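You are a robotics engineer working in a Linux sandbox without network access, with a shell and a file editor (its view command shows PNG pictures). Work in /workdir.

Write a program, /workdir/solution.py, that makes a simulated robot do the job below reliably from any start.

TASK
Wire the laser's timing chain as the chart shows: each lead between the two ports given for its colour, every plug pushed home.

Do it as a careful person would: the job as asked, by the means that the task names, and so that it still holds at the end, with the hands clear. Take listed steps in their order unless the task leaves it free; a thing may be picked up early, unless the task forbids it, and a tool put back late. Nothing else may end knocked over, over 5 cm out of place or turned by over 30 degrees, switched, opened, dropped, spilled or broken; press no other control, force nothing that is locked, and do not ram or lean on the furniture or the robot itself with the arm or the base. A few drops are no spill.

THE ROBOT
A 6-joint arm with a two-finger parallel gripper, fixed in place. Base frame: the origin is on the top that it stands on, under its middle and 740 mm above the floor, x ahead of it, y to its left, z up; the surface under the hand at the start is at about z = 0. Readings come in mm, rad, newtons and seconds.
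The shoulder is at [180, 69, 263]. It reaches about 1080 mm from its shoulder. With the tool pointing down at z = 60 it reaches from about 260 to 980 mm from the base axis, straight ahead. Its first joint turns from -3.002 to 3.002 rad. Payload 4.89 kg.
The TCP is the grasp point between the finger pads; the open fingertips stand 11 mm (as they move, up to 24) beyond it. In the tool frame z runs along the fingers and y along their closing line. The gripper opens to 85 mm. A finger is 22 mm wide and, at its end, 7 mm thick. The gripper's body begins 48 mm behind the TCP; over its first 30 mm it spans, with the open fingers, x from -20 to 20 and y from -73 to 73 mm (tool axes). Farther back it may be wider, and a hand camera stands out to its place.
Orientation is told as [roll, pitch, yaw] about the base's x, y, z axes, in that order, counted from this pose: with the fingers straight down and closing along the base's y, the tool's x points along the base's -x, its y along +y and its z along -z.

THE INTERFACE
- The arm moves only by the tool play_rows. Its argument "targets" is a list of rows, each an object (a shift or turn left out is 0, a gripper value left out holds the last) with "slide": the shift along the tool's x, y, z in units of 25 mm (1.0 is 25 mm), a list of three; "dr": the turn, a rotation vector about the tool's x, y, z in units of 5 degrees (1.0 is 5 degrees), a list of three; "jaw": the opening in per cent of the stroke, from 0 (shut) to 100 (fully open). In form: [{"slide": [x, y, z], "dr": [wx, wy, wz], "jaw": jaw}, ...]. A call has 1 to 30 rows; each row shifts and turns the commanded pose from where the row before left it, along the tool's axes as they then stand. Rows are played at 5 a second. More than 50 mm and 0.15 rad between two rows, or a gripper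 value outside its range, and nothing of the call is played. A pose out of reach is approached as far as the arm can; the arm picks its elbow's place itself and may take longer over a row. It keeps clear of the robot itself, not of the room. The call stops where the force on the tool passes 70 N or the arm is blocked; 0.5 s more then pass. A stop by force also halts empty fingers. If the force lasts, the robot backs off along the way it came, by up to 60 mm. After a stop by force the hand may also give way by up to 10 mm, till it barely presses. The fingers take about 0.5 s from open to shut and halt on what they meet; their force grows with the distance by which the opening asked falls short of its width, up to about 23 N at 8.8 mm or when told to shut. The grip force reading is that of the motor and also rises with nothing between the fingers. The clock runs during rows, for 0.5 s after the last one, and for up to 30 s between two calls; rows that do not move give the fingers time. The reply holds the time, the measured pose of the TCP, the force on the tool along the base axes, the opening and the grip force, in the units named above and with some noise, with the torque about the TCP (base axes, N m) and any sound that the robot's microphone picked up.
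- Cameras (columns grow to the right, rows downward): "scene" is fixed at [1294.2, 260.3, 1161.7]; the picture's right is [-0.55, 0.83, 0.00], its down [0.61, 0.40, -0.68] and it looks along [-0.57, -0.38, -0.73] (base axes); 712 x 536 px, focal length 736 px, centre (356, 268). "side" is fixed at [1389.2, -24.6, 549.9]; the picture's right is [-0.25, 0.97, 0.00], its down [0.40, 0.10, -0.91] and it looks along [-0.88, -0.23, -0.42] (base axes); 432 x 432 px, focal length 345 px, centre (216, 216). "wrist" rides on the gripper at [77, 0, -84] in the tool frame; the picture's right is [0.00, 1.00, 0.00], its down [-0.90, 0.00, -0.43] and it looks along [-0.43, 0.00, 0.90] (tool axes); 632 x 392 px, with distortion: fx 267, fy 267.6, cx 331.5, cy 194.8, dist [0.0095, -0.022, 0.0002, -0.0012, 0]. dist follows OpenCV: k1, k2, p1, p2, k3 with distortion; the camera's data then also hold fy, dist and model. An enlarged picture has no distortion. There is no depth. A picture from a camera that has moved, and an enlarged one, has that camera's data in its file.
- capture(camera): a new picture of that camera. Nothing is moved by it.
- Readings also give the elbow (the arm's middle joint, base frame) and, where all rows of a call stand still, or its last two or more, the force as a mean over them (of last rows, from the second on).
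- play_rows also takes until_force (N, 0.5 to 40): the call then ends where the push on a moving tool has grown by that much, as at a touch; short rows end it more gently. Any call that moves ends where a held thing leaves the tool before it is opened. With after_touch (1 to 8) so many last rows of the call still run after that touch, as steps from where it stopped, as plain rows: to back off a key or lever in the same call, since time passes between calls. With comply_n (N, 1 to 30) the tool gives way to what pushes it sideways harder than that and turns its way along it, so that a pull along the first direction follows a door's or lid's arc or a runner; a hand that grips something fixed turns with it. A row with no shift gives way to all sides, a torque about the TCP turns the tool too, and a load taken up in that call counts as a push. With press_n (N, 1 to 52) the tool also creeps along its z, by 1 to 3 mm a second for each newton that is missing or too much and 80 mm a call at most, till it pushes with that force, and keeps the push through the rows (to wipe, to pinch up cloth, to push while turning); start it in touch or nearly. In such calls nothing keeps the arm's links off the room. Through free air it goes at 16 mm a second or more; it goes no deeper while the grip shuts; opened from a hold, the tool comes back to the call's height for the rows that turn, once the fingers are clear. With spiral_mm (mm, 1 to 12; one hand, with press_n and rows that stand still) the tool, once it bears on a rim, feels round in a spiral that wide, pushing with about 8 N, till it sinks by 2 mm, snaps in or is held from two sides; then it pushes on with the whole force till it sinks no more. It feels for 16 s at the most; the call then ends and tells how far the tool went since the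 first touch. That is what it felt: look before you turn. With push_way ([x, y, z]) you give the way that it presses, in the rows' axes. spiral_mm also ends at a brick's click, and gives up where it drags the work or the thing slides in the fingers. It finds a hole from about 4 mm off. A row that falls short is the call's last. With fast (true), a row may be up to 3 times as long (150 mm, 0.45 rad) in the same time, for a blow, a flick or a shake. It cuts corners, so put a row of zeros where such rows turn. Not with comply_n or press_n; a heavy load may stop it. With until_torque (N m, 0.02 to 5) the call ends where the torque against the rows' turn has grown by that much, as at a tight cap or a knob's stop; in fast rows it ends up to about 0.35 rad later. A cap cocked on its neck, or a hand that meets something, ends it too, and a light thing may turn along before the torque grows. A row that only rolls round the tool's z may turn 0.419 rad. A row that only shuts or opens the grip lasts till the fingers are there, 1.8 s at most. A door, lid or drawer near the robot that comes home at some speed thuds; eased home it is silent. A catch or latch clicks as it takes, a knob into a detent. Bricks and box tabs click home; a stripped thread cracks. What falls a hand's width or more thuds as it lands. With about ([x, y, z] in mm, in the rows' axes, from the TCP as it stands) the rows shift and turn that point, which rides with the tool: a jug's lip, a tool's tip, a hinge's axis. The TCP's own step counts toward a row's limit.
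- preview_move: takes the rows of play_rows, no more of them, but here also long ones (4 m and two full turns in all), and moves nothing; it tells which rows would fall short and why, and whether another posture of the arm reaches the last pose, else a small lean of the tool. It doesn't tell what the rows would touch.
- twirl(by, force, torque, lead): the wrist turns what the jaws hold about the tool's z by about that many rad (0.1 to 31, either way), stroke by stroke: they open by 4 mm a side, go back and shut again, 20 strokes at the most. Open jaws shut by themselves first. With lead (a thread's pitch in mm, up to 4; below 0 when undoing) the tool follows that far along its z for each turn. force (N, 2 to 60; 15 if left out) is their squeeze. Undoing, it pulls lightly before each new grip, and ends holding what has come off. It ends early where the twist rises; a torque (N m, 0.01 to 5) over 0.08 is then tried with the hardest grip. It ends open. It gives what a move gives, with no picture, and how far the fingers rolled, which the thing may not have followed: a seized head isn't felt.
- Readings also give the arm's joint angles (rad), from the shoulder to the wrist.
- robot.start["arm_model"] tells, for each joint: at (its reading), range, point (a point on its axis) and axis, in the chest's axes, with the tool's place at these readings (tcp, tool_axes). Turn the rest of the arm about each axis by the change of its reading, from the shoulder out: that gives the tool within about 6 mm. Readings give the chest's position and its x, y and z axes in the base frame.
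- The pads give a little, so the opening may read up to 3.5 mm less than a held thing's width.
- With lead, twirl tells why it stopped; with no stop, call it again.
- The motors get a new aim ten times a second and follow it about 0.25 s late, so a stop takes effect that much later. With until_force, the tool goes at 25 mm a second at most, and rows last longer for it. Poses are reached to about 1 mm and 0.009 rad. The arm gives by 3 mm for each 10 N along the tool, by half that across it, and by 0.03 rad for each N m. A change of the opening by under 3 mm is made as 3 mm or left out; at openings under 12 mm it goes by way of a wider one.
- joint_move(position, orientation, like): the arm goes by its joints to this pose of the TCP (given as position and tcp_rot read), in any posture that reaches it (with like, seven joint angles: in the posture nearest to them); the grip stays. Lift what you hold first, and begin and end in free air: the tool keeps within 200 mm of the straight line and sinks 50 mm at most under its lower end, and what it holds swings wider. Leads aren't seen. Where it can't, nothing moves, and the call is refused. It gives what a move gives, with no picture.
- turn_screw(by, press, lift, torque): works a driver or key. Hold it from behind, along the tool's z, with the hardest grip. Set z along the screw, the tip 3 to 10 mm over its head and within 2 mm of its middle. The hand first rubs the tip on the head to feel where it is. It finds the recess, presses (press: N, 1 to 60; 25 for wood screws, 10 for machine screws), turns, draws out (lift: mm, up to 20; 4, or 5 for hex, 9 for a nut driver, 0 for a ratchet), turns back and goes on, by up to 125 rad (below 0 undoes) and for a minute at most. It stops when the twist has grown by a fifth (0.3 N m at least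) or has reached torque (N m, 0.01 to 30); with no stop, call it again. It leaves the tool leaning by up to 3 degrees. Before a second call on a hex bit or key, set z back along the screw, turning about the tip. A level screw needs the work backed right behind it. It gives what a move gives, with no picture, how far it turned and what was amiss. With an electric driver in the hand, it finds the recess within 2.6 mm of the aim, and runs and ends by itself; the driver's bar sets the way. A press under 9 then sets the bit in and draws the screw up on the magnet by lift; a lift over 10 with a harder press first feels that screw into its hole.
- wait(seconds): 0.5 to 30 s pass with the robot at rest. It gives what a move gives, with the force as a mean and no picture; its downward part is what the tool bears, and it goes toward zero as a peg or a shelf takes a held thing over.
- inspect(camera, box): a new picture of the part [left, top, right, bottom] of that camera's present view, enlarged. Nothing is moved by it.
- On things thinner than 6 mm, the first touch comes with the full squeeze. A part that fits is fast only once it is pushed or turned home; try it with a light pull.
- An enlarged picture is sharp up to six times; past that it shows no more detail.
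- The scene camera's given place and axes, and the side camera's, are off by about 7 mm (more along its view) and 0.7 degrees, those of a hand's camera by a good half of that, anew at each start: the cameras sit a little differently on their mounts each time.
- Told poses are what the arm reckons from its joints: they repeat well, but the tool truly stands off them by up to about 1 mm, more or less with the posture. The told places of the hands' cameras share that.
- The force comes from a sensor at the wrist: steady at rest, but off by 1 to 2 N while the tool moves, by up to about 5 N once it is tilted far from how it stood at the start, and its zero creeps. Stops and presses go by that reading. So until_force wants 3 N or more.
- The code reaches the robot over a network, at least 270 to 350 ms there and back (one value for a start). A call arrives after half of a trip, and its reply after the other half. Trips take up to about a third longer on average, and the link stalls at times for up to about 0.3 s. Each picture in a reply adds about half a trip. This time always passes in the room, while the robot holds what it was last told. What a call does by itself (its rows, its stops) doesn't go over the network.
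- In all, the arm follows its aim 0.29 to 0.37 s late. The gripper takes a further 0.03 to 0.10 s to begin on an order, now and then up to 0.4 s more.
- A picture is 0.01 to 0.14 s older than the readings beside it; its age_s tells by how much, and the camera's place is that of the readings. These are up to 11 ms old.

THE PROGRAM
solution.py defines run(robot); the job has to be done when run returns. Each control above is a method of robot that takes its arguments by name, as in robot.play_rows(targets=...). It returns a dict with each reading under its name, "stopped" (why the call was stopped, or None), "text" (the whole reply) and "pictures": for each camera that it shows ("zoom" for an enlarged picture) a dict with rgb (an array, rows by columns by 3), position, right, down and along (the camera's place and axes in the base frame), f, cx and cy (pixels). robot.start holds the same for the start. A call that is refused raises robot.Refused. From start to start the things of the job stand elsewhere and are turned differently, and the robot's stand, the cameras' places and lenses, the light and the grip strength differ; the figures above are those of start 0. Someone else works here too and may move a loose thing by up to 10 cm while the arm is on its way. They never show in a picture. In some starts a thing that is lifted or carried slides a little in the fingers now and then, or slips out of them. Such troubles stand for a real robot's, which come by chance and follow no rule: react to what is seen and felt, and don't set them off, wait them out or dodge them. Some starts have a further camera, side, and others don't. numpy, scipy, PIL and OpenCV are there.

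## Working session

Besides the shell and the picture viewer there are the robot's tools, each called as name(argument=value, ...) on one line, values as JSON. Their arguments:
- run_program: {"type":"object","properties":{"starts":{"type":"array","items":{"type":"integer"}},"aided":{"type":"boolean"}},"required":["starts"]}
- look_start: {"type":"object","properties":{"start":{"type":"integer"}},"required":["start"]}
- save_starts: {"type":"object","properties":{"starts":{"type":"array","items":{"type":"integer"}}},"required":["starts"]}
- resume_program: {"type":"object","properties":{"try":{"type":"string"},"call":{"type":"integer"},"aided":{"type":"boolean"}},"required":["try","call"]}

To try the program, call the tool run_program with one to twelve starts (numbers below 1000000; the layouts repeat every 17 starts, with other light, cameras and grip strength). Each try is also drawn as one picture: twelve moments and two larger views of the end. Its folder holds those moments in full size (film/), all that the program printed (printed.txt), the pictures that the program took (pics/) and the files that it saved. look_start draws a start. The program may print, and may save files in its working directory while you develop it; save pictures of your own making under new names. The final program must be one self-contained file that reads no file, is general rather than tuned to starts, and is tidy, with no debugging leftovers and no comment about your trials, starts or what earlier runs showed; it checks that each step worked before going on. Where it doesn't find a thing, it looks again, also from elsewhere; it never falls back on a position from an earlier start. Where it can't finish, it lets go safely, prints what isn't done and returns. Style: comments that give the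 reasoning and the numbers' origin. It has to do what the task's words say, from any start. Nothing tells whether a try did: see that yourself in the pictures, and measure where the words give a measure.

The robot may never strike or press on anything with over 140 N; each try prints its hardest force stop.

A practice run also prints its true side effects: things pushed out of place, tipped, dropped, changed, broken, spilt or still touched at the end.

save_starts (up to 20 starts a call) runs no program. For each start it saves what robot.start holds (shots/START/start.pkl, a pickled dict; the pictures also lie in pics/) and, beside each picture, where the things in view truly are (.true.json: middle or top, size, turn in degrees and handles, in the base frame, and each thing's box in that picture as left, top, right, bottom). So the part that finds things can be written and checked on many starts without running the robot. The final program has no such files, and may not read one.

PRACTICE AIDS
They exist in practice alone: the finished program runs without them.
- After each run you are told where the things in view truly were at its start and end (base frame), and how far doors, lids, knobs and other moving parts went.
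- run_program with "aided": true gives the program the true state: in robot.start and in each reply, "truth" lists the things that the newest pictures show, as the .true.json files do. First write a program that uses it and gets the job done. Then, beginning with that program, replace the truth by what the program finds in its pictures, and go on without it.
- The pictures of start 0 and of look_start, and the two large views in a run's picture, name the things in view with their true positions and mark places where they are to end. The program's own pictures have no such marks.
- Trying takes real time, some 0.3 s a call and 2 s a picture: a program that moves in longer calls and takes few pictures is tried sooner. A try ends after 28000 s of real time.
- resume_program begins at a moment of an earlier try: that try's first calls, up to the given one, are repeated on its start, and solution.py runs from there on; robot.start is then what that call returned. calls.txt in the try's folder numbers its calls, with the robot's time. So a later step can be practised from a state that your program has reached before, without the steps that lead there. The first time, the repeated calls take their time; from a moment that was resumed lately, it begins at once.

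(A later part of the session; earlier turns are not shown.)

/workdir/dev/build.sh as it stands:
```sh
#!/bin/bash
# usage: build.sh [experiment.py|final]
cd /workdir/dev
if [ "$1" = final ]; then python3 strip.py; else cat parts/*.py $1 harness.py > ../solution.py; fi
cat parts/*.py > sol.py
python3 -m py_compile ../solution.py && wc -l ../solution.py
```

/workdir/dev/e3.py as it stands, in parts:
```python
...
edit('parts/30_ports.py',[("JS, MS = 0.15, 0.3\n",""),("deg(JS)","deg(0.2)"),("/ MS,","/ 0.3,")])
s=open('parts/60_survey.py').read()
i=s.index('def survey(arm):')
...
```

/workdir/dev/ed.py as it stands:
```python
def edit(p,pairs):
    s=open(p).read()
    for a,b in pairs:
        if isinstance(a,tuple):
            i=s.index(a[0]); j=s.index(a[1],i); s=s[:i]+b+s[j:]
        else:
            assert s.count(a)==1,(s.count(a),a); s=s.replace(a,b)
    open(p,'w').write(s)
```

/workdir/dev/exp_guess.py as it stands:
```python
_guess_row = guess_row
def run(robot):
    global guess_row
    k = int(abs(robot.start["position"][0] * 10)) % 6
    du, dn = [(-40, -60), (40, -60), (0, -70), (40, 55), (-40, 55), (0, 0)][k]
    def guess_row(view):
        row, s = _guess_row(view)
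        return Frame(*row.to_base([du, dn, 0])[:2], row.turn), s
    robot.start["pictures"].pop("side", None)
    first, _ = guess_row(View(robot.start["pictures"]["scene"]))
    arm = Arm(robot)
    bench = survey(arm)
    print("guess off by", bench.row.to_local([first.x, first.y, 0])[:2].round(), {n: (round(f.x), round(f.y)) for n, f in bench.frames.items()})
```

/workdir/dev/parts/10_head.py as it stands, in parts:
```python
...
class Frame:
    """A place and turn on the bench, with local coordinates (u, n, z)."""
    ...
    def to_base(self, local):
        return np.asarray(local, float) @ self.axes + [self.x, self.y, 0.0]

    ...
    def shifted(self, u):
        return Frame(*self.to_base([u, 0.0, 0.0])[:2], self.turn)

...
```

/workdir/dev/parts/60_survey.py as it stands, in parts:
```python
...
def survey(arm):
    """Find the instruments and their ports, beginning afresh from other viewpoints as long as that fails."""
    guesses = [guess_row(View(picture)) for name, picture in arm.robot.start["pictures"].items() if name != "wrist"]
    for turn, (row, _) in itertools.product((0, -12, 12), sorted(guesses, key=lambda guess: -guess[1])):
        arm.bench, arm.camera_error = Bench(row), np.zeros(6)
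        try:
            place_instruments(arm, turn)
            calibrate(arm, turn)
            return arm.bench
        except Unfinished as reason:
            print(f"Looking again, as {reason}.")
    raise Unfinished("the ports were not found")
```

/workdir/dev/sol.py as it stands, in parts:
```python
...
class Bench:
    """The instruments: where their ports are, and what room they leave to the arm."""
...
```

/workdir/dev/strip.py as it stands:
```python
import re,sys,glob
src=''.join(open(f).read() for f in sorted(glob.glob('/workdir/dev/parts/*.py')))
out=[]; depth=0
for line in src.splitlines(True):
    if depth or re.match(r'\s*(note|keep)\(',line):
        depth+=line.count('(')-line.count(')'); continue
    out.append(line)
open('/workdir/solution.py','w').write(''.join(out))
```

run_program(starts=[8000,3013,4036,2016,5107,7006,7012,8004])

```text
start 8000: the program ran to its end; ended at 42 s after 28 calls; force stops 0; side effects: none; picture: runs/061_start8000/film.png
truly, at the start (base frame, mm): green lead middle [822.0, -247.0, 3.0]; green plug middle [691.0, -154.0, 7.0], turned -71.0 degrees; green plug middle [671.0, -192.0, 7.0], turned 16.0 degrees; white lead middle [221.0, -223.0, 3.0]; white plug middle [359.0, -143.0, 7.0], turned 121.0 degrees; white plug middle [376.0, -183.0, 7.0], turned -77.0 degrees; red lead middle [806.0, -351.0, 3.0]; red plug middle [651.0, -313.0, 7.0], turned 63.0 degrees; red plug middle [646.0, -357.0, 6.0], turned -95.0 degrees; orange lead middle [306.0, -329.0, 3.0]; orange plug middle [450.0, -259.0, 7.0], turned -172.0 degrees; orange plug middle [463.0, -300.0, 7.0], turned 109.0 degrees; yellow lead middle [730.0, -342.0, 5.0]; yellow plug middle [576.0, -373.0, 7.0], turned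 98.0 degrees; yellow plug middle [590.0, -413.0, 7.0], turned 106.0 degrees; blue lead middle [208.0, -456.0, 3.0]
truly, at the end (base frame, mm): green lead middle [822.0, -247.0, 3.0]; green plug middle [691.0, -154.0, 7.0], turned -71.0 degrees; green plug middle [671.0, -192.0, 7.0], turned 16.0 degrees; white lead middle [221.0, -223.0, 3.0]; white plug middle [359.0, -143.0, 7.0], turned 121.0 degrees; white plug middle [376.0, -183.0, 7.0], turned -77.0 degrees; red lead middle [806.0, -351.0, 3.0]; red plug middle [651.0, -313.0, 7.0], turned 63.0 degrees; red plug middle [646.0, -357.0, 6.0], turned -95.0 degrees; orange lead middle [306.0, -329.0, 3.0]; orange plug middle [450.0, -259.0, 7.0], turned -172.0 degrees; orange plug middle [463.0, -300.0, 7.0], turned 109.0 degrees; yellow lead middle [730.0, -342.0, 5.0]; yellow plug middle [576.0, -373.0, 7.0], turned 98.0 degrees; yellow plug middle [590.0, -413.0, 7.0], turned 106.0 degrees; blue lead middle [208.0, -456.0, 3.0]
guess off by [-29. -71.] {'laser driver': (792, -438), 'delay generator': (545, -454), 'gate unit': (340, -454), 'oscilloscope': (150, -454)}
real 20 s, cpu 4 s

start 3013: the program crashed; ended at 23 s after 18 calls; force stops 0; side effects: none; picture: runs/061_start3013/film.png
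truly, at the start (base frame, mm): green lead middle [505.0, -556.0, 3.0]; green plug middle [432.0, -414.0, 7.0], turned -135.0 degrees; green plug middle [397.0, -438.0, 7.0], turned 24.0 degrees; white lead middle [198.0, -111.0, 3.0]; white plug middle [288.0, -243.0, 7.0], turned 36.0 degrees; white plug middle [250.0, -262.0, 7.0], turned -162.0 degrees; red lead middle [297.0, -598.0, 3.0]; red plug middle [241.0, -444.0, 6.0], turned 26.0 degrees; red plug middle [205.0, -471.0, 6.0], turned 26.0 degrees; orange lead middle [111.0, -240.0, 3.0]; orange plug middle [232.0, -345.0, 7.0], turned 50.0 degrees; orange plug middle [199.0, -374.0, 7.0], turned -148.0 degrees; yellow lead middle [325.0, -775.0, 3.0]; yellow plug middle [309.0, -615.0, 7.0], turned 7.0 degrees; yellow plug middle [266.0, -626.0, 7.0], turned -133.0 degrees; blue lead middle [-45.0, -316.0, 3.0]
truly, at the end (base frame, mm): green lead middle [505.0, -556.0, 3.0]; green plug middle [432.0, -414.0, 7.0], turned -135.0 degrees; green plug middle [397.0, -438.0, 7.0], turned 24.0 degrees; white lead middle [198.0, -111.0, 3.0]; white plug middle [288.0, -243.0, 7.0], turned 36.0 degrees; white plug middle [250.0, -262.0, 7.0], turned -162.0 degrees; red lead middle [297.0, -598.0, 3.0]; red plug middle [241.0, -444.0, 6.0], turned 26.0 degrees; red plug middle [205.0, -471.0, 6.0], turned 26.0 degrees; orange lead middle [111.0, -240.0, 3.0]; orange plug middle [232.0, -345.0, 7.0], turned 50.0 degrees; orange plug middle [199.0, -374.0, 7.0], turned -148.0 degrees; yellow lead middle [325.0, -775.0, 3.0]; yellow plug middle [309.0, -615.0, 7.0], turned 7.0 degrees; yellow plug middle [266.0, -626.0, 7.0], turned -133.0 degrees; blue lead middle [-45.0, -316.0, 3.0]
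Looking again, as the instruments were not found.
Looking again, as the instruments were not found.
Looking again, as the instruments were not found.
real 11 s, cpu 2 s
Traceback (most recent call last):
  File "solution.py", line 2059, in run
    try: _real_run(_Recorder(robot))
         ~~~~~~~~~^^^^^^^^^^^^^^^^^^
  File "solution.py", line 2032, in run
    bench = survey(arm)
  File "solution.py", line 1203, in survey
    raise Unfinished("the ports were not found")
<run_path>.Unfinished: the ports were not found

start 4036: the program crashed; ended at 22 s after 18 calls; force stops 0; side effects: none; picture: runs/061_start4036/film.png
truly, at the start (base frame, mm): green lead middle [838.0, -11.0, 3.0]; green plug middle [681.0, 18.0, 7.0], turned -82.0 degrees; green plug middle [679.0, -25.0, 7.0], turned 77.0 degrees; white lead middle [245.0, -24.0, 3.0]; white plug middle [386.0, 59.0, 7.0], turned -79.0 degrees; white plug middle [396.0, 17.0, 7.0], turned 107.0 degrees; red lead middle [622.0, -248.0, 3.0]; red plug middle [468.0, -211.0, 7.0], turned 78.0 degrees; red plug middle [459.0, -253.0, 7.0], turned 34.0 degrees; orange lead middle [317.0, -2.0, 4.0]; orange plug middle [471.0, -51.0, 6.0], turned -113.0 degrees; orange plug middle [449.0, -89.0, 7.0], turned -112.0 degrees; yellow lead middle [815.0, -228.0, 3.0]; yellow plug middle [658.0, -193.0, 7.0], turned -53.0 degrees; yellow plug middle [656.0, -246.0, 7.0], turned 114.0 degrees; blue lead middle [236.0, -205.0, 3.0]
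truly, at the end (base frame, mm): green lead middle [838.0, -11.0, 3.0]; green plug middle [681.0, 18.0, 7.0], turned -82.0 degrees; green plug middle [679.0, -25.0, 7.0], turned 77.0 degrees; white lead middle [245.0, -24.0, 3.0]; white plug middle [386.0, 59.0, 7.0], turned -79.0 degrees; white plug middle [396.0, 17.0, 7.0], turned 107.0 degrees; red lead middle [622.0, -248.0, 3.0]; red plug middle [468.0, -211.0, 7.0], turned 78.0 degrees; red plug middle [459.0, -253.0, 7.0], turned 34.0 degrees; orange lead middle [317.0, -2.0, 4.0]; orange plug middle [471.0, -51.0, 6.0], turned -113.0 degrees; orange plug middle [449.0, -89.0, 7.0], turned -112.0 degrees; yellow lead middle [815.0, -228.0, 3.0]; yellow plug middle [658.0, -193.0, 7.0], turned -53.0 degrees; yellow plug middle [656.0, -246.0, 7.0], turned 114.0 degrees; blue lead middle [236.0, -205.0, 3.0]
Looking again, as the instruments were not found.
Looking again, as the instruments were not found.
Looking again, as the instruments were not found.
real 11 s, cpu 2 s
Traceback (most recent call last):
  File "solution.py", line 2059, in run
    try: _real_run(_Recorder(robot))
         ~~~~~~~~~^^^^^^^^^^^^^^^^^^
  File "solution.py", line 2032, in run
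    bench = survey(arm)
  File "solution.py", line 1203, in survey
    raise Unfinished("the ports were not found")
<run_path>.Unfinished: the ports were not found

start 2016: the program ran to its end; ended at 41 s after 26 calls; force stops 0; side effects: none; picture: runs/061_start2016/film.png
truly, at the start (base frame, mm): green lead middle [822.0, -247.0, 3.0]; green plug middle [691.0, -154.0, 7.0], turned -71.0 degrees; green plug middle [671.0, -192.0, 7.0], turned 16.0 degrees; white lead middle [221.0, -223.0, 3.0]; white plug middle [359.0, -143.0, 7.0], turned 121.0 degrees; white plug middle [376.0, -183.0, 7.0], turned -77.0 degrees; red lead middle [806.0, -351.0, 3.0]; red plug middle [651.0, -313.0, 7.0], turned 63.0 degrees; red plug middle [646.0, -357.0, 6.0], turned -95.0 degrees; orange lead middle [306.0, -329.0, 3.0]; orange plug middle [450.0, -259.0, 7.0], turned -172.0 degrees; orange plug middle [463.0, -300.0, 7.0], turned 109.0 degrees; yellow lead middle [730.0, -342.0, 5.0]; yellow plug middle [576.0, -373.0, 7.0], turned 98.0 degrees; yellow plug middle [590.0, -413.0, 7.0], turned 106.0 degrees; blue lead middle [208.0, -456.0, 3.0]
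truly, at the end (base frame, mm): green lead middle [822.0, -247.0, 3.0]; green plug middle [691.0, -154.0, 7.0], turned -71.0 degrees; green plug middle [671.0, -192.0, 7.0], turned 16.0 degrees; white lead middle [221.0, -223.0, 3.0]; white plug middle [359.0, -143.0, 7.0], turned 121.0 degrees; white plug middle [376.0, -183.0, 7.0], turned -77.0 degrees; red lead middle [806.0, -351.0, 3.0]; red plug middle [651.0, -313.0, 7.0], turned 63.0 degrees; red plug middle [646.0, -357.0, 6.0], turned -95.0 degrees; orange lead middle [306.0, -329.0, 3.0]; orange plug middle [450.0, -259.0, 7.0], turned -172.0 degrees; orange plug middle [463.0, -300.0, 7.0], turned 109.0 degrees; yellow lead middle [730.0, -342.0, 5.0]; yellow plug middle [576.0, -373.0, 7.0], turned 98.0 degrees; yellow plug middle [590.0, -413.0, 7.0], turned 106.0 degrees; blue lead middle [208.0, -456.0, 3.0]
guess off by [14. 41.] {'laser driver': (792, -439), 'delay generator': (545, -455), 'gate unit': (340, -455), 'oscilloscope': (150, -455)}
real 16 s, cpu 3 s

start 5107: the program ran to its end; ended at 40 s after 26 calls; force stops 0; side effects: none; picture: runs/061_start5107/film.png
truly, at the start (base frame, mm): green lead middle [838.0, -11.0, 3.0]; green plug middle [681.0, 18.0, 7.0], turned -82.0 degrees; green plug middle [679.0, -25.0, 7.0], turned 77.0 degrees; white lead middle [245.0, -24.0, 3.0]; white plug middle [386.0, 59.0, 7.0], turned -79.0 degrees; white plug middle [396.0, 17.0, 7.0], turned 107.0 degrees; red lead middle [622.0, -248.0, 3.0]; red plug middle [468.0, -211.0, 7.0], turned 78.0 degrees; red plug middle [459.0, -253.0, 7.0], turned 34.0 degrees; orange lead middle [317.0, -2.0, 4.0]; orange plug middle [471.0, -51.0, 6.0], turned -113.0 degrees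; orange plug middle [449.0, -89.0, 7.0], turned -112.0 degrees; yellow lead middle [815.0, -228.0, 3.0]; yellow plug middle [658.0, -193.0, 7.0], turned -53.0 degrees; yellow plug middle [656.0, -246.0, 7.0], turned 114.0 degrees; blue lead middle [236.0, -205.0, 3.0]
truly, at the end (base frame, mm): green lead middle [838.0, -11.0, 3.0]; green plug middle [681.0, 18.0, 7.0], turned -82.0 degrees; green plug middle [679.0, -25.0, 7.0], turned 77.0 degrees; white lead middle [245.0, -24.0, 3.0]; white plug middle [386.0, 59.0, 7.0], turned -79.0 degrees; white plug middle [396.0, 17.0, 7.0], turned 107.0 degrees; red lead middle [622.0, -248.0, 3.0]; red plug middle [468.0, -211.0, 7.0], turned 78.0 degrees; red plug middle [459.0, -253.0, 7.0], turned 34.0 degrees; orange lead middle [317.0, -2.0, 4.0]; orange plug middle [471.0, -51.0, 6.0], turned -113.0 degrees; orange plug middle [449.0, -89.0, 7.0], turned -112.0 degrees; yellow lead middle [815.0, -228.0, 3.0]; yellow plug middle [658.0, -193.0, 7.0], turned -53.0 degrees; yellow plug middle [656.0, -246.0, 7.0], turned 114.0 degrees; blue lead middle [236.0, -205.0, 3.0]
guess off by [-23.  22.] {'laser driver': (785, -305), 'delay generator': (545, -304), 'gate unit': (340, -304), 'oscilloscope': (146, -270)}
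real 16 s, cpu 3 s

start 7006: the program ran to its end; ended at 42 s after 27 calls; force stops 0; side effects: none; picture: runs/061_start7006/film.png
truly, at the start (base frame, mm): green lead middle [699.0, 75.0, 3.0]; green plug middle [556.0, 2.0, 7.0], turned -45.0 degrees; green plug middle [581.0, -33.0, 7.0], turned 114.0 degrees; white lead middle [254.0, -31.0, 3.0]; white plug middle [414.0, -33.0, 7.0], turned 90.0 degrees; white plug middle [407.0, -76.0, 7.0], turned -108.0 degrees; red lead middle [648.0, -178.0, 3.0]; red plug middle [490.0, -152.0, 7.0], turned -82.0 degrees; red plug middle [489.0, -195.0, 7.0], turned 78.0 degrees; orange lead middle [167.0, -181.0, 3.0]; orange plug middle [320.0, -132.0, 7.0], turned 109.0 degrees; orange plug middle [327.0, -175.0, 7.0], turned -89.0 degrees; yellow lead middle [726.0, -287.0, 3.0]; yellow plug middle [576.0, -256.0, 7.0], turned -103.0 degrees; yellow plug middle [563.0, -297.0, 7.0], turned 69.0 degrees; blue lead middle [192.0, -314.0, 3.0]
truly, at the end (base frame, mm): green lead middle [699.0, 75.0, 3.0]; green plug middle [556.0, 2.0, 7.0], turned -45.0 degrees; green plug middle [581.0, -33.0, 7.0], turned 114.0 degrees; white lead middle [254.0, -31.0, 3.0]; white plug middle [414.0, -33.0, 7.0], turned 90.0 degrees; white plug middle [407.0, -76.0, 7.0], turned -108.0 degrees; red lead middle [648.0, -178.0, 3.0]; red plug middle [490.0, -152.0, 7.0], turned -82.0 degrees; red plug middle [489.0, -195.0, 7.0], turned 78.0 degrees; orange lead middle [167.0, -181.0, 3.0]; orange plug middle [320.0, -132.0, 7.0], turned 109.0 degrees; orange plug middle [327.0, -175.0, 7.0], turned -89.0 degrees; yellow lead middle [726.0, -287.0, 3.0]; yellow plug middle [576.0, -256.0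, 7.0], turned -103.0 degrees; yellow plug middle [563.0, -297.0, 7.0], turned 69.0 degrees; blue lead middle [192.0, -314.0, 3.0]
guess off by [  8. -78.] {'laser driver': (735, -355), 'delay generator': (495, -355), 'gate unit': (290, -355), 'oscilloscope': (100, -355)}
real 17 s, cpu 4 s

start 7012: the program ran to its end; ended at 39 s after 28 calls; force stops 0; side effects: none; picture: runs/061_start7012/film.png
truly, at the start (base frame, mm): green lead middle [591.0, -154.0, 3.0]; green plug middle [451.0, -231.0, 7.0], turned -43.0 degrees; green plug middle [477.0, -266.0, 7.0], turned 116.0 degrees; white lead middle [243.0, -65.0, 3.0]; white plug middle [395.0, -115.0, 7.0], turned 67.0 degrees; white plug middle [380.0, -149.0, 7.0], turned -152.0 degrees; red lead middle [810.0, -188.0, 3.0]; red plug middle [652.0, -213.0, 7.0], turned 140.0 degrees; red plug middle [664.0, -254.0, 7.0], turned 114.0 degrees; orange lead middle [355.0, -51.0, 3.0]; orange plug middle [503.0, -114.0, 7.0], turned 108.0 degrees; orange plug middle [481.0, -151.0, 7.0], turned 71.0 degrees; yellow lead middle [730.0, -201.0, 3.0]; yellow plug middle [590.0, -277.0, 6.0], turned 127.0 degrees; yellow plug middle [614.0, -312.0, 6.0], turned 129.0 degrees; blue lead middle [220.0, -288.0, 3.0]
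truly, at the end (base frame, mm): green lead middle [591.0, -154.0, 3.0]; green plug middle [451.0, -231.0, 7.0], turned -43.0 degrees; green plug middle [477.0, -266.0, 7.0], turned 116.0 degrees; white lead middle [243.0, -65.0, 3.0]; white plug middle [395.0, -115.0, 7.0], turned 67.0 degrees; white plug middle [380.0, -149.0, 7.0], turned -152.0 degrees; red lead middle [810.0, -188.0, 3.0]; red plug middle [652.0, -213.0, 7.0], turned 140.0 degrees; red plug middle [664.0, -254.0, 7.0], turned 114.0 degrees; orange lead middle [355.0, -51.0, 3.0]; orange plug middle [503.0, -114.0, 7.0], turned 108.0 degrees; orange plug middle [481.0, -151.0, 7.0], turned 71.0 degrees; yellow lead middle [730.0, -201.0, 3.0]; yellow plug middle [590.0, -277.0, 6.0], turned 127.0 degrees; yellow plug middle [614.0, -312.0, 6.0], turned 129.0 degrees; blue lead middle [220.0, -288.0, 3.0]
guess off by [22. 14.] {'laser driver': (788, -389), 'delay generator': (545, -405), 'gate unit': (340, -405), 'oscilloscope': (150, -388)}
real 15 s, cpu 3 s

start 8004: the program ran to its end; ended at 40 s after 28 calls; force stops 0; side effects: none; picture: runs/061_start8004/film.png
truly, at the start (base frame, mm): green lead middle [752.0, -150.0, 3.0]; green plug middle [595.0, -122.0, 7.0], turned -82.0 degrees; green plug middle [593.0, -165.0, 7.0], turned 77.0 degrees; white lead middle [171.0, -192.0, 3.0]; white plug middle [330.0, -172.0, 7.0], turned 99.0 degrees; white plug middle [329.0, -215.0, 7.0], turned -107.0 degrees; red lead middle [823.0, -338.0, 3.0]; red plug middle [665.0, -308.0, 7.0], turned -80.0 degrees; red plug middle [663.0, -350.0, 7.0], turned -80.0 degrees; orange lead middle [303.0, -137.0, 3.0]; orange plug middle [463.0, -125.0, 7.0], turned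 96.0 degrees; orange plug middle [461.0, -168.0, 7.0], turned -103.0 degrees; yellow lead middle [691.0, -398.0, 3.0]; yellow plug middle [552.0, -318.0, 7.0], turned -79.0 degrees; yellow plug middle [536.0, -358.0, 7.0], turned 33.0 degrees; blue lead middle [312.0, -246.0, 3.0]
truly, at the end (base frame, mm): green lead middle [752.0, -150.0, 3.0]; green plug middle [595.0, -122.0, 7.0], turned -82.0 degrees; green plug middle [593.0, -165.0, 7.0], turned 77.0 degrees; white lead middle [171.0, -192.0, 3.0]; white plug middle [330.0, -172.0, 7.0], turned 99.0 degrees; white plug middle [329.0, -215.0, 7.0], turned -107.0 degrees; red lead middle [823.0, -338.0, 3.0]; red plug middle [665.0, -308.0, 7.0], turned -80.0 degrees; red plug middle [663.0, -350.0, 7.0], turned -80.0 degrees; orange lead middle [303.0, -137.0, 3.0]; orange plug middle [463.0, -125.0, 7.0], turned 96.0 degrees; orange plug middle [461.0, -168.0, 7.0], turned -103.0 degrees; yellow lead middle [691.0, -398.0, 3.0]; yellow plug middle [552.0, -318.0, 7.0], turned -79.0 degrees; yellow plug middle [536.0, -358.0, 7.0], turned 33.0 degrees; blue lead middle [312.0, -246.0, 3.0]
guess off by [-42. -55.] {'laser driver': (787, -429), 'delay generator': (545, -456), 'gate unit': (340, -456), 'oscilloscope': (150, -456)}
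real 16 s, cpu 3 s
```

```bash
cd /workdir/dev && grep -n "def shifted" -A4 parts/*.py; grep -n "shifted(" parts/*.py
```

```text
parts/10_head.py:99:    def shifted(self, u):
parts/10_head.py-100-        return Frame(*self.to_base([u, 0.0, 0.0])[:2], self.turn)
parts/10_head.py-101-
parts/10_head.py-102-    @property
parts/10_head.py-103-    def inward(self):
parts/10_head.py:99:    def shifted(self, u):
parts/30_ports.py:100:        self.frames = {name: row.shifted(spec[0]) for name, spec in INSTRUMENTS.items()}
```

```bash
cd /workdir/dev && python3 - <<'E'
from ed import edit
edit('parts/10_head.py',[('''    def shifted(self, u):
        return Frame(*self.to_base([u, 0.0, 0.0])[:2], self.turn)''','''    def shifted(self, u, n=0.0):
        return Frame(*self.to_base([u, n, 0.0])[:2], self.turn)''')])
edit('parts/60_survey.py',[
('''    for turn, (row, _) in itertools.product((0, -12, 12), sorted(guesses, key=lambda guess: -guess[1])):
        arm.bench, arm.camera_error = Bench(row), np.zeros(6)
''','''    guesses.sort(key=lambda guess: -guess[1])
    # A guess tends to lie behind the row, so one round begins farther out.
    for (turn, out), (row, _) in itertools.product(((0, 0), (0, 60), (-12, 0), (12, 0)), guesses):
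        arm.bench, arm.camera_error = Bench(row.shifted(0.0, out)), np.zeros(6)
''')])
E
./build.sh exp_guess.py
```

```text
2076 ../solution.py
```

run_program(starts=[3013,4036])

```text
start 3013: the program ran to its end; ended at 48 s after 33 calls; force stops 0; side effects: none; picture: runs/062_start3013/film.png
truly, at the start (base frame, mm): green lead middle [505.0, -556.0, 3.0]; green plug middle [432.0, -414.0, 7.0], turned -135.0 degrees; green plug middle [397.0, -438.0, 7.0], turned 24.0 degrees; white lead middle [198.0, -111.0, 3.0]; white plug middle [288.0, -243.0, 7.0], turned 36.0 degrees; white plug middle [250.0, -262.0, 7.0], turned -162.0 degrees; red lead middle [297.0, -598.0, 3.0]; red plug middle [241.0, -444.0, 6.0], turned 26.0 degrees; red plug middle [205.0, -471.0, 6.0], turned 26.0 degrees; orange lead middle [111.0, -240.0, 3.0]; orange plug middle [232.0, -345.0, 7.0], turned 50.0 degrees; orange plug middle [199.0, -374.0, 7.0], turned -148.0 degrees; yellow lead middle [325.0, -775.0, 3.0]; yellow plug middle [309.0, -615.0, 7.0], turned 7.0 degrees; yellow plug middle [266.0, -626.0, 7.0], turned -133.0 degrees; blue lead middle [-45.0, -316.0, 3.0]
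truly, at the end (base frame, mm): green lead middle [505.0, -556.0, 3.0]; green plug middle [432.0, -414.0, 7.0], turned -135.0 degrees; green plug middle [397.0, -438.0, 7.0], turned 24.0 degrees; white lead middle [198.0, -111.0, 3.0]; white plug middle [288.0, -243.0, 7.0], turned 36.0 degrees; white plug middle [250.0, -262.0, 7.0], turned -162.0 degrees; red lead middle [297.0, -598.0, 3.0]; red plug middle [241.0, -444.0, 6.0], turned 26.0 degrees; red plug middle [205.0, -471.0, 6.0], turned 26.0 degrees; orange lead middle [111.0, -240.0, 3.0]; orange plug middle [232.0, -345.0, 7.0], turned 50.0 degrees; orange plug middle [199.0, -374.0, 7.0], turned -148.0 degrees; yellow lead middle [325.0, -775.0, 3.0]; yellow plug middle [309.0, -615.0, 7.0], turned 7.0 degrees; yellow plug middle [266.0, -626.0, 7.0], turned -133.0 degrees; blue lead middle [-45.0, -316.0, 3.0]
Looking again, as the instruments were not found.
guess off by [  10. -132.] {'laser driver': (340, -770), 'delay generator': (170, -601), 'gate unit': (25, -455), 'oscilloscope': (-109, -321)}
real 17 s, cpu 4 s

start 4036: the program ran to its end; ended at 46 s after 32 calls; force stops 0; side effects: none; picture: runs/062_start4036/film.png
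truly, at the start (base frame, mm): green lead middle [838.0, -11.0, 3.0]; green plug middle [681.0, 18.0, 7.0], turned -82.0 degrees; green plug middle [679.0, -25.0, 7.0], turned 77.0 degrees; white lead middle [245.0, -24.0, 3.0]; white plug middle [386.0, 59.0, 7.0], turned -79.0 degrees; white plug middle [396.0, 17.0, 7.0], turned 107.0 degrees; red lead middle [622.0, -248.0, 3.0]; red plug middle [468.0, -211.0, 7.0], turned 78.0 degrees; red plug middle [459.0, -253.0, 7.0], turned 34.0 degrees; orange lead middle [317.0, -2.0, 4.0]; orange plug middle [471.0, -51.0, 6.0], turned -113.0 degrees; orange plug middle [449.0, -89.0, 7.0], turned -112.0 degrees; yellow lead middle [815.0, -228.0, 3.0]; yellow plug middle [658.0, -193.0, 7.0], turned -53.0 degrees; yellow plug middle [656.0, -246.0, 7.0], turned 114.0 degrees; blue lead middle [236.0, -205.0, 3.0]
truly, at the end (base frame, mm): green lead middle [838.0, -11.0, 3.0]; green plug middle [681.0, 18.0, 7.0], turned -82.0 degrees; green plug middle [679.0, -25.0, 7.0], turned 77.0 degrees; white lead middle [245.0, -24.0, 3.0]; white plug middle [386.0, 59.0, 7.0], turned -79.0 degrees; white plug middle [396.0, 17.0, 7.0], turned 107.0 degrees; red lead middle [622.0, -248.0, 3.0]; red plug middle [468.0, -211.0, 7.0], turned 78.0 degrees; red plug middle [459.0, -253.0, 7.0], turned 34.0 degrees; orange lead middle [317.0, -2.0, 4.0]; orange plug middle [471.0, -51.0, 6.0], turned -113.0 degrees; orange plug middle [449.0, -89.0, 7.0], turned -112.0 degrees; yellow lead middle [815.0, -228.0, 3.0]; yellow plug middle [658.0, -193.0, 7.0], turned -53.0 degrees; yellow plug middle [656.0, -246.0, 7.0], turned 114.0 degrees; blue lead middle [236.0, -205.0, 3.0]
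Looking again, as the instruments were not found.
guess off by [ -15. -130.] {'laser driver': (785, -305), 'delay generator': (545, -305), 'gate unit': (340, -305), 'oscilloscope': (145, -270)}
real 17 s, cpu 4 s
```

```bash
cd /workdir/dev && ./build.sh final; awk 'length>128' ../solution.py | wc -l; grep -cE "note\(|keep\(|pickle|open\(" ../solution.py; cp ../solution.py old/final_v39.py; rm -rf old/parts_v39; cp -r parts old/parts_v39; diff old/final_v38.py ../solution.py
```

```text
2005 ../solution.py
0
0
99,100c99,100
<     def shifted(self, u):
<         return Frame(*self.to_base([u, 0.0, 0.0])[:2], self.turn)
---
>     def shifted(self, u, n=0.0):
>         return Frame(*self.to_base([u, n, 0.0])[:2], self.turn)
342c342,343
<         rings = find_rings(view, frame, (-200, 200), (-50, 100))[:40]
---
>         # Seen from above, the ports of a panel that stands 90 mm before or behind its guessed plane still fall in this part.
>         rings = find_rings(view, frame, (-280, 280), (-120, 130))[:40]
1134c1135
<     # Stay far off at first: the row may stand 50 mm from the guess, and the camera's error may stretch it by 9 per cent.
---
>     # Stay far off at first: the row may stand 70 mm from the guess, and the camera's error may stretch it by 9 per cent.
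1192,1193c1193,1196
<     for turn, (row, _) in itertools.product((0, -12, 12), sorted(guesses, key=lambda guess: -guess[1])):
<         arm.bench, arm.camera_error = Bench(row), np.zeros(6)
---
>     guesses.sort(key=lambda guess: -guess[1])
>     # A guess tends to lie behind the row, so one round begins farther out.
>     for (turn, out), (row, _) in itertools.product(((0, 0), (0, 60), (-12, 0), (12, 0)), guesses):
>         arm.bench, arm.camera_error = Bench(row.shifted(0.0, out)), np.zeros(6)
```

run_program(starts=[9005,9006,9007,9008,9009,9010,9011])

```text
start 9005: the program ran to its end; ended at 1086 s after 554 calls; force stops 0; side effects: none; picture: runs/063_start9005/film.png
truly, at the start (base frame, mm): green lead middle [715.0, -38.0, 3.0]; green plug middle [570.0, -106.0, 7.0], turned -47.0 degrees; green plug middle [593.0, -142.0, 7.0], turned 112.0 degrees; white lead middle [314.0, -124.0, 3.0]; white plug middle [474.0, -134.0, 7.0], turned 88.0 degrees; white plug middle [465.0, -177.0, 7.0], turned -110.0 degrees; red lead middle [605.0, -308.0, 3.0]; red plug middle [455.0, -365.0, 7.0], turned -51.0 degrees; red plug middle [475.0, -403.0, 7.0], turned 108.0 degrees; orange lead middle [297.0, -326.0, 3.0]; orange plug middle [421.0, -224.0, 7.0], turned 131.0 degrees; orange plug middle [444.0, -261.0, 7.0], turned -69.0 degrees; yellow lead middle [761.0, -370.0, 3.0]; yellow plug middle [601.0, -366.0, 7.0], turned -73.0 degrees; yellow plug middle [606.0, -409.0, 7.0], turned 86.0 degrees; blue lead middle [172.0, -384.0, 3.0]
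truly, at the end (base frame, mm): green lead middle [462.0, -287.0, 15.0]; green plug middle [370.0, -438.0, 40.0], turned 171.0 degrees; green plug middle [545.0, -438.0, 40.0], turned 176.0 degrees; white lead middle [310.0, -319.0, 19.0]; white plug middle [154.0, -421.0, 40.0], turned -5.0 degrees; white plug middle [455.0, -438.0, 40.0], turned 26.0 degrees; red lead middle [719.0, -297.0, 17.0]; red plug middle [815.0, -438.0, 40.0], turned 11.0 degrees; red plug middle [635.0, -438.0, 40.0], turned 168.0 degrees; orange lead middle [239.0, -295.0, 14.0]; orange plug middle [209.0, -425.0, 40.0], turned 3.0 degrees; orange plug middle [310.0, -438.0, 40.0], turned 159.0 degrees; yellow lead middle [679.0, -304.0, 17.0]; yellow plug middle [755.0, -438.0, 40.0], turned 178.0 degrees; yellow plug middle [590.0, -438.0, 40.0], turned 5.0 degrees; blue lead middle [302.0, -355.0, 22.0]
yellow lead to Q-SWITCH: the fingers shut to 0.0 mm
yellow lead to Q-SWITCH: the lead is caught
yellow lead to Q-SWITCH: the plug is not where it was seen
All twelve plugs are home.

start 9006: the program ran to its end; ended at 1004 s after 534 calls; force stops 0; side effects: none; picture: runs/063_start9006/film.png
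truly, at the start (base frame, mm): green lead middle [830.0, -71.0, 3.0]; green plug middle [679.0, -18.0, 7.0], turned -91.0 degrees; green plug middle [670.0, -60.0, 7.0], turned 68.0 degrees; white lead middle [216.0, -215.0, 3.0]; white plug middle [330.0, -102.0, 7.0], turned 142.0 degrees; white plug middle [356.0, -136.0, 7.0], turned -155.0 degrees; red lead middle [737.0, -236.0, 3.0]; red plug middle [601.0, -202.0, 7.0], turned -121.0 degrees; red plug middle [577.0, -237.0, 7.0], turned 48.0 degrees; orange lead middle [300.0, -188.0, 5.0]; orange plug middle [463.0, -190.0, 7.0], turned 127.0 degrees; orange plug middle [444.0, -229.0, 7.0], turned -126.0 degrees; yellow lead middle [824.0, -317.0, 3.0]; yellow plug middle [679.0, -263.0, 7.0], turned -112.0 degrees; yellow plug middle [662.0, -301.0, 7.0], turned 62.0 degrees; blue lead middle [201.0, -362.0, 3.0]
truly, at the end (base frame, mm): green lead middle [460.0, -250.0, 20.0]; green plug middle [370.0, -388.0, 40.0], turned 179.0 degrees; green plug middle [545.0, -388.0, 40.0], turned -1.0 degrees; white lead middle [268.0, -305.0, 28.0]; white plug middle [155.0, -388.0, 40.0], turned -1.0 degrees; white plug middle [455.0, -388.0, 40.0], turned 162.0 degrees; red lead middle [754.0, -303.0, 16.0]; red plug middle [816.0, -363.0, 41.0], turned -16.0 degrees; red plug middle [635.0, -388.0, 40.0], turned 44.0 degrees; orange lead middle [188.0, -283.0, 17.0]; orange plug middle [210.0, -388.0, 40.0], turned 131.0 degrees; orange plug middle [310.0, -388.0, 39.0], turned 105.0 degrees; yellow lead middle [736.0, -297.0, 15.0]; yellow plug middle [757.0, -375.0, 40.0], turned 11.0 degrees; yellow plug middle [590.0, -388.0, 40.0], turned 103.0 degrees; blue lead middle [284.0, -334.0, 19.0]
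All twelve plugs are home.

start 9007: the program ran to its end; ended at 982 s after 528 calls; force stops 0; side effects: none; picture: runs/063_start9007/film.png
truly, at the start (base frame, mm): green lead middle [752.0, -150.0, 3.0]; green plug middle [595.0, -122.0, 7.0], turned -82.0 degrees; green plug middle [593.0, -165.0, 7.0], turned 77.0 degrees; white lead middle [171.0, -192.0, 3.0]; white plug middle [330.0, -172.0, 7.0], turned 99.0 degrees; white plug middle [329.0, -215.0, 7.0], turned -107.0 degrees; red lead middle [823.0, -338.0, 3.0]; red plug middle [665.0, -308.0, 7.0], turned -80.0 degrees; red plug middle [663.0, -350.0, 7.0], turned -80.0 degrees; orange lead middle [303.0, -137.0, 3.0]; orange plug middle [463.0, -125.0, 7.0], turned 96.0 degrees; orange plug middle [461.0, -168.0, 7.0], turned -103.0 degrees; yellow lead middle [691.0, -398.0, 3.0]; yellow plug middle [552.0, -318.0, 7.0], turned -79.0 degrees; yellow plug middle [536.0, -358.0, 7.0], turned 33.0 degrees; blue lead middle [312.0, -246.0, 3.0]
truly, at the end (base frame, mm): green lead middle [460.0, -301.0, 20.0]; green plug middle [370.0, -438.0, 40.0], turned -176.0 degrees; green plug middle [545.0, -438.0, 39.0], turned 70.0 degrees; white lead middle [263.0, -379.0, 15.0]; white plug middle [155.0, -438.0, 40.0], turned 173.0 degrees; white plug middle [455.0, -438.0, 40.0], turned 38.0 degrees; red lead middle [711.0, -286.0, 14.0]; red plug middle [811.0, -405.0, 40.0], turned -167.0 degrees; red plug middle [635.0, -438.0, 40.0], turned 14.0 degrees; orange lead middle [252.0, -289.0, 15.0]; orange plug middle [210.0, -438.0, 40.0], turned 1.0 degrees; orange plug middle [310.0, -438.0, 40.0], turned 146.0 degrees; yellow lead middle [744.0, -390.0, 12.0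]; yellow plug middle [754.0, -420.0, 40.0], turned 142.0 degrees; yellow plug middle [590.0, -438.0, 39.0], turned 39.0 degrees; blue lead middle [277.0, -405.0, 16.0]
white lead to CH 2: the fingers shut to 16.5 mm
All twelve plugs are home.

start 9008: the program ran to its end; ended at 970 s after 520 calls; force stops 0; side effects: none; picture: runs/063_start9008/film.png
truly, at the start (base frame, mm): green lead middle [808.0, -109.0, 3.0]; green plug middle [648.0, -106.0, 7.0], turned -73.0 degrees; green plug middle [653.0, -149.0, 7.0], turned 86.0 degrees; white lead middle [327.0, -195.0, 3.0]; white plug middle [438.0, -78.0, 7.0], turned 138.0 degrees; white plug middle [463.0, -114.0, 7.0], turned -69.0 degrees; red lead middle [617.0, -251.0, 3.0]; red plug middle [474.0, -256.0, 7.0], turned -102.0 degrees; red plug middle [462.0, -297.0, 7.0], turned 67.0 degrees; orange lead middle [316.0, -154.0, 4.0]; orange plug middle [475.0, -173.0, 7.0], turned -77.0 degrees; orange plug middle [458.0, -236.0, 7.0], turned 71.0 degrees; yellow lead middle [710.0, -276.0, 3.0]; yellow plug middle [550.0, -290.0, 7.0], turned -73.0 degrees; yellow plug middle [560.0, -332.0, 7.0], turned 92.0 degrees; blue lead middle [225.0, -315.0, 3.0]
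truly, at the end (base frame, mm): green lead middle [464.0, -250.0, 20.0]; green plug middle [370.0, -388.0, 40.0], turned 178.0 degrees; green plug middle [545.0, -388.0, 40.0], turned 179.0 degrees; white lead middle [294.0, -294.0, 22.0]; white plug middle [155.0, -388.0, 40.0], turned 1.0 degrees; white plug middle [455.0, -388.0, 40.0], turned 2.0 degrees; red lead middle [711.0, -307.0, 17.0]; red plug middle [813.0, -369.0, 40.0], turned 10.0 degrees; red plug middle [635.0, -388.0, 40.0], turned 87.0 degrees; orange lead middle [251.0, -240.0, 14.0]; orange plug middle [210.0, -388.0, 40.0], turned 105.0 degrees; orange plug middle [310.0, -388.0, 40.0], turned 127.0 degrees; yellow lead middle [715.0, -263.0, 16.0]; yellow plug middle [754.0, -378.0, 40.0], turned 16.0 degrees; yellow plug middle [590.0, -388.0, 40.0], turned 144.0 degrees; blue lead middle [279.0, -341.0, 18.0]
red lead to LAMP: the fingers came down on something
All twelve plugs are home.

start 9009: the program ran to its end; ended at 931 s after 490 calls; force stops 0; side effects: none; picture: runs/063_start9009/film.png
truly, at the start (base frame, mm): green lead middle [681.0, -130.0, 3.0]; green plug middle [521.0, -119.0, 7.0], turned -76.0 degrees; green plug middle [524.0, -162.0, 7.0], turned 83.0 degrees; white lead middle [384.0, -107.0, 3.0]; white plug middle [500.0, 4.0, 7.0], turned 135.0 degrees; white plug middle [525.0, -31.0, 7.0], turned -63.0 degrees; red lead middle [730.0, -226.0, 3.0]; red plug middle [571.0, -206.0, 7.0], turned -79.0 degrees; red plug middle [571.0, -249.0, 7.0], turned 80.0 degrees; orange lead middle [332.0, -262.0, 3.0]; orange plug middle [462.0, -263.0, 7.0], turned 131.0 degrees; orange plug middle [485.0, -300.0, 7.0], turned -69.0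 degrees; yellow lead middle [713.0, -315.0, 3.0]; yellow plug middle [553.0, -323.0, 7.0], turned -69.0 degrees; yellow plug middle [561.0, -365.0, 7.0], turned 90.0 degrees; blue lead middle [219.0, -375.0, 3.0]
truly, at the end (base frame, mm): green lead middle [461.0, -237.0, 14.0]; green plug middle [370.0, -388.0, 40.0], turned 178.0 degrees; green plug middle [545.0, -388.0, 40.0], turned 162.0 degrees; white lead middle [300.0, -287.0, 23.0]; white plug middle [155.0, -388.0, 40.0], turned 178.0 degrees; white plug middle [455.0, -388.0, 40.0], turned 13.0 degrees; red lead middle [733.0, -254.0, 16.0]; red plug middle [819.0, -384.0, 40.0], turned 2.0 degrees; red plug middle [635.0, -388.0, 39.0], turned 32.0 degrees; orange lead middle [288.0, -252.0, 16.0]; orange plug middle [210.0, -388.0, 39.0], turned 47.0 degrees; orange plug middle [310.0, -388.0, 40.0], turned 90.0 degrees; yellow lead middle [696.0, -260.0, 16.0]; yellow plug middle [759.0, -385.0, 40.0], turned 114.0 degrees; yellow plug middle [590.0, -388.0, 40.0], turned 1.0 degrees; blue lead middle [290.0, -356.0, 13.0]
All twelve plugs are home.

start 9010: the program ran to its end; ended at 1012 s after 541 calls; force stops 0; side effects: none; picture: runs/063_start9010/film.png
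truly, at the start (base frame, mm): green lead middle [746.0, -208.0, 3.0]; green plug middle [610.0, -123.0, 6.0], turned 63.0 degrees; green plug middle [592.0, -162.0, 6.0], turned 65.0 degrees; white lead middle [364.0, -169.0, 3.0]; white plug middle [476.0, -55.0, 7.0], turned -65.0 degrees; white plug middle [502.0, -89.0, 7.0], turned -130.0 degrees; red lead middle [726.0, -263.0, 3.0]; red plug middle [571.0, -246.0, 6.0], turned -93.0 degrees; red plug middle [564.0, -275.0, 6.0], turned -90.0 degrees; orange lead middle [276.0, -120.0, 4.0]; orange plug middle [424.0, -187.0, 7.0], turned 25.0 degrees; orange plug middle [396.0, -225.0, 7.0], turned -118.0 degrees; yellow lead middle [782.0, -323.0, 3.0]; yellow plug middle [622.0, -331.0, 7.0], turned 93.0 degrees; yellow plug middle [630.0, -373.0, 7.0], turned 59.0 degrees; blue lead middle [194.0, -388.0, 3.0]
truly, at the end (base frame, mm): green lead middle [523.0, -329.0, 18.0]; green plug middle [370.0, -438.0, 40.0], turned 177.0 degrees; green plug middle [545.0, -438.0, 40.0], turned 173.0 degrees; white lead middle [291.0, -352.0, 21.0]; white plug middle [455.0, -438.0, 40.0], turned 50.0 degrees; white plug middle [155.0, -438.0, 40.0], turned 157.0 degrees; red lead middle [692.0, -306.0, 19.0]; red plug middle [820.0, -421.0, 40.0], turned 14.0 degrees; red plug middle [635.0, -438.0, 40.0], turned 15.0 degrees; orange lead middle [246.0, -291.0, 13.0]; orange plug middle [210.0, -438.0, 40.0], turned 28.0 degrees; orange plug middle [310.0, -438.0, 39.0], turned 21.0 degrees; yellow lead middle [679.0, -298.0, 15.0]; yellow plug middle [760.0, -423.0, 39.0], turned 35.0 degrees; yellow plug middle [590.0, -438.0, 40.0], turned 140.0 degrees; blue lead middle [281.0, -385.0, 22.0]
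blue lead to TRIG: the fingers came down on something
All twelve plugs are home.

start 9011: the program ran to its end; ended at 932 s after 492 calls; force stops 0; side effects: none; picture: runs/063_start9011/film.png
truly, at the start (base frame, mm): green lead middle [839.0, -145.0, 3.0]; green plug middle [678.0, -124.0, 7.0], turned 82.0 degrees; green plug middle [683.0, -163.0, 7.0], turned 92.0 degrees; white lead middle [343.0, -104.0, 3.0]; white plug middle [496.0, -59.0, 7.0], turned 107.0 degrees; white plug middle [503.0, -101.0, 7.0], turned -91.0 degrees; red lead middle [674.0, -97.0, 4.0]; red plug middle [531.0, -165.0, 7.0], turned -52.0 degrees; red plug middle [556.0, -200.0, 7.0], turned -52.0 degrees; orange lead middle [290.0, -264.0, 4.0]; orange plug middle [453.0, -244.0, 6.0], turned 95.0 degrees; orange plug middle [443.0, -293.0, 6.0], turned 87.0 degrees; yellow lead middle [735.0, -253.0, 3.0]; yellow plug middle [582.0, -308.0, 7.0], turned -62.0 degrees; yellow plug middle [605.0, -344.0, 7.0], turned 115.0 degrees; blue lead middle [221.0, -283.0, 3.0]
truly, at the end (base frame, mm): green lead middle [464.0, -237.0, 16.0]; green plug middle [370.0, -388.0, 40.0], turned 177.0 degrees; green plug middle [545.0, -388.0, 40.0], turned 177.0 degrees; white lead middle [306.0, -274.0, 19.0]; white plug middle [155.0, -388.0, 40.0], turned 7.0 degrees; white plug middle [455.0, -388.0, 40.0], turned 37.0 degrees; red lead middle [718.0, -257.0, 20.0]; red plug middle [815.0, -388.0, 40.0], turned 124.0 degrees; red plug middle [635.0, -388.0, 40.0], turned 125.0 degrees; orange lead middle [209.0, -265.0, 14.0]; orange plug middle [210.0, -388.0, 40.0], turned 1.0 degrees; orange plug middle [310.0, -388.0, 40.0], turned 2.0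 degrees; yellow lead middle [683.0, -253.0, 15.0]; yellow plug middle [755.0, -388.0, 40.0], turned -176.0 degrees; yellow plug middle [590.0, -388.0, 40.0], turned 132.0 degrees; blue lead middle [292.0, -317.0, 23.0]
All twelve plugs are home.
```

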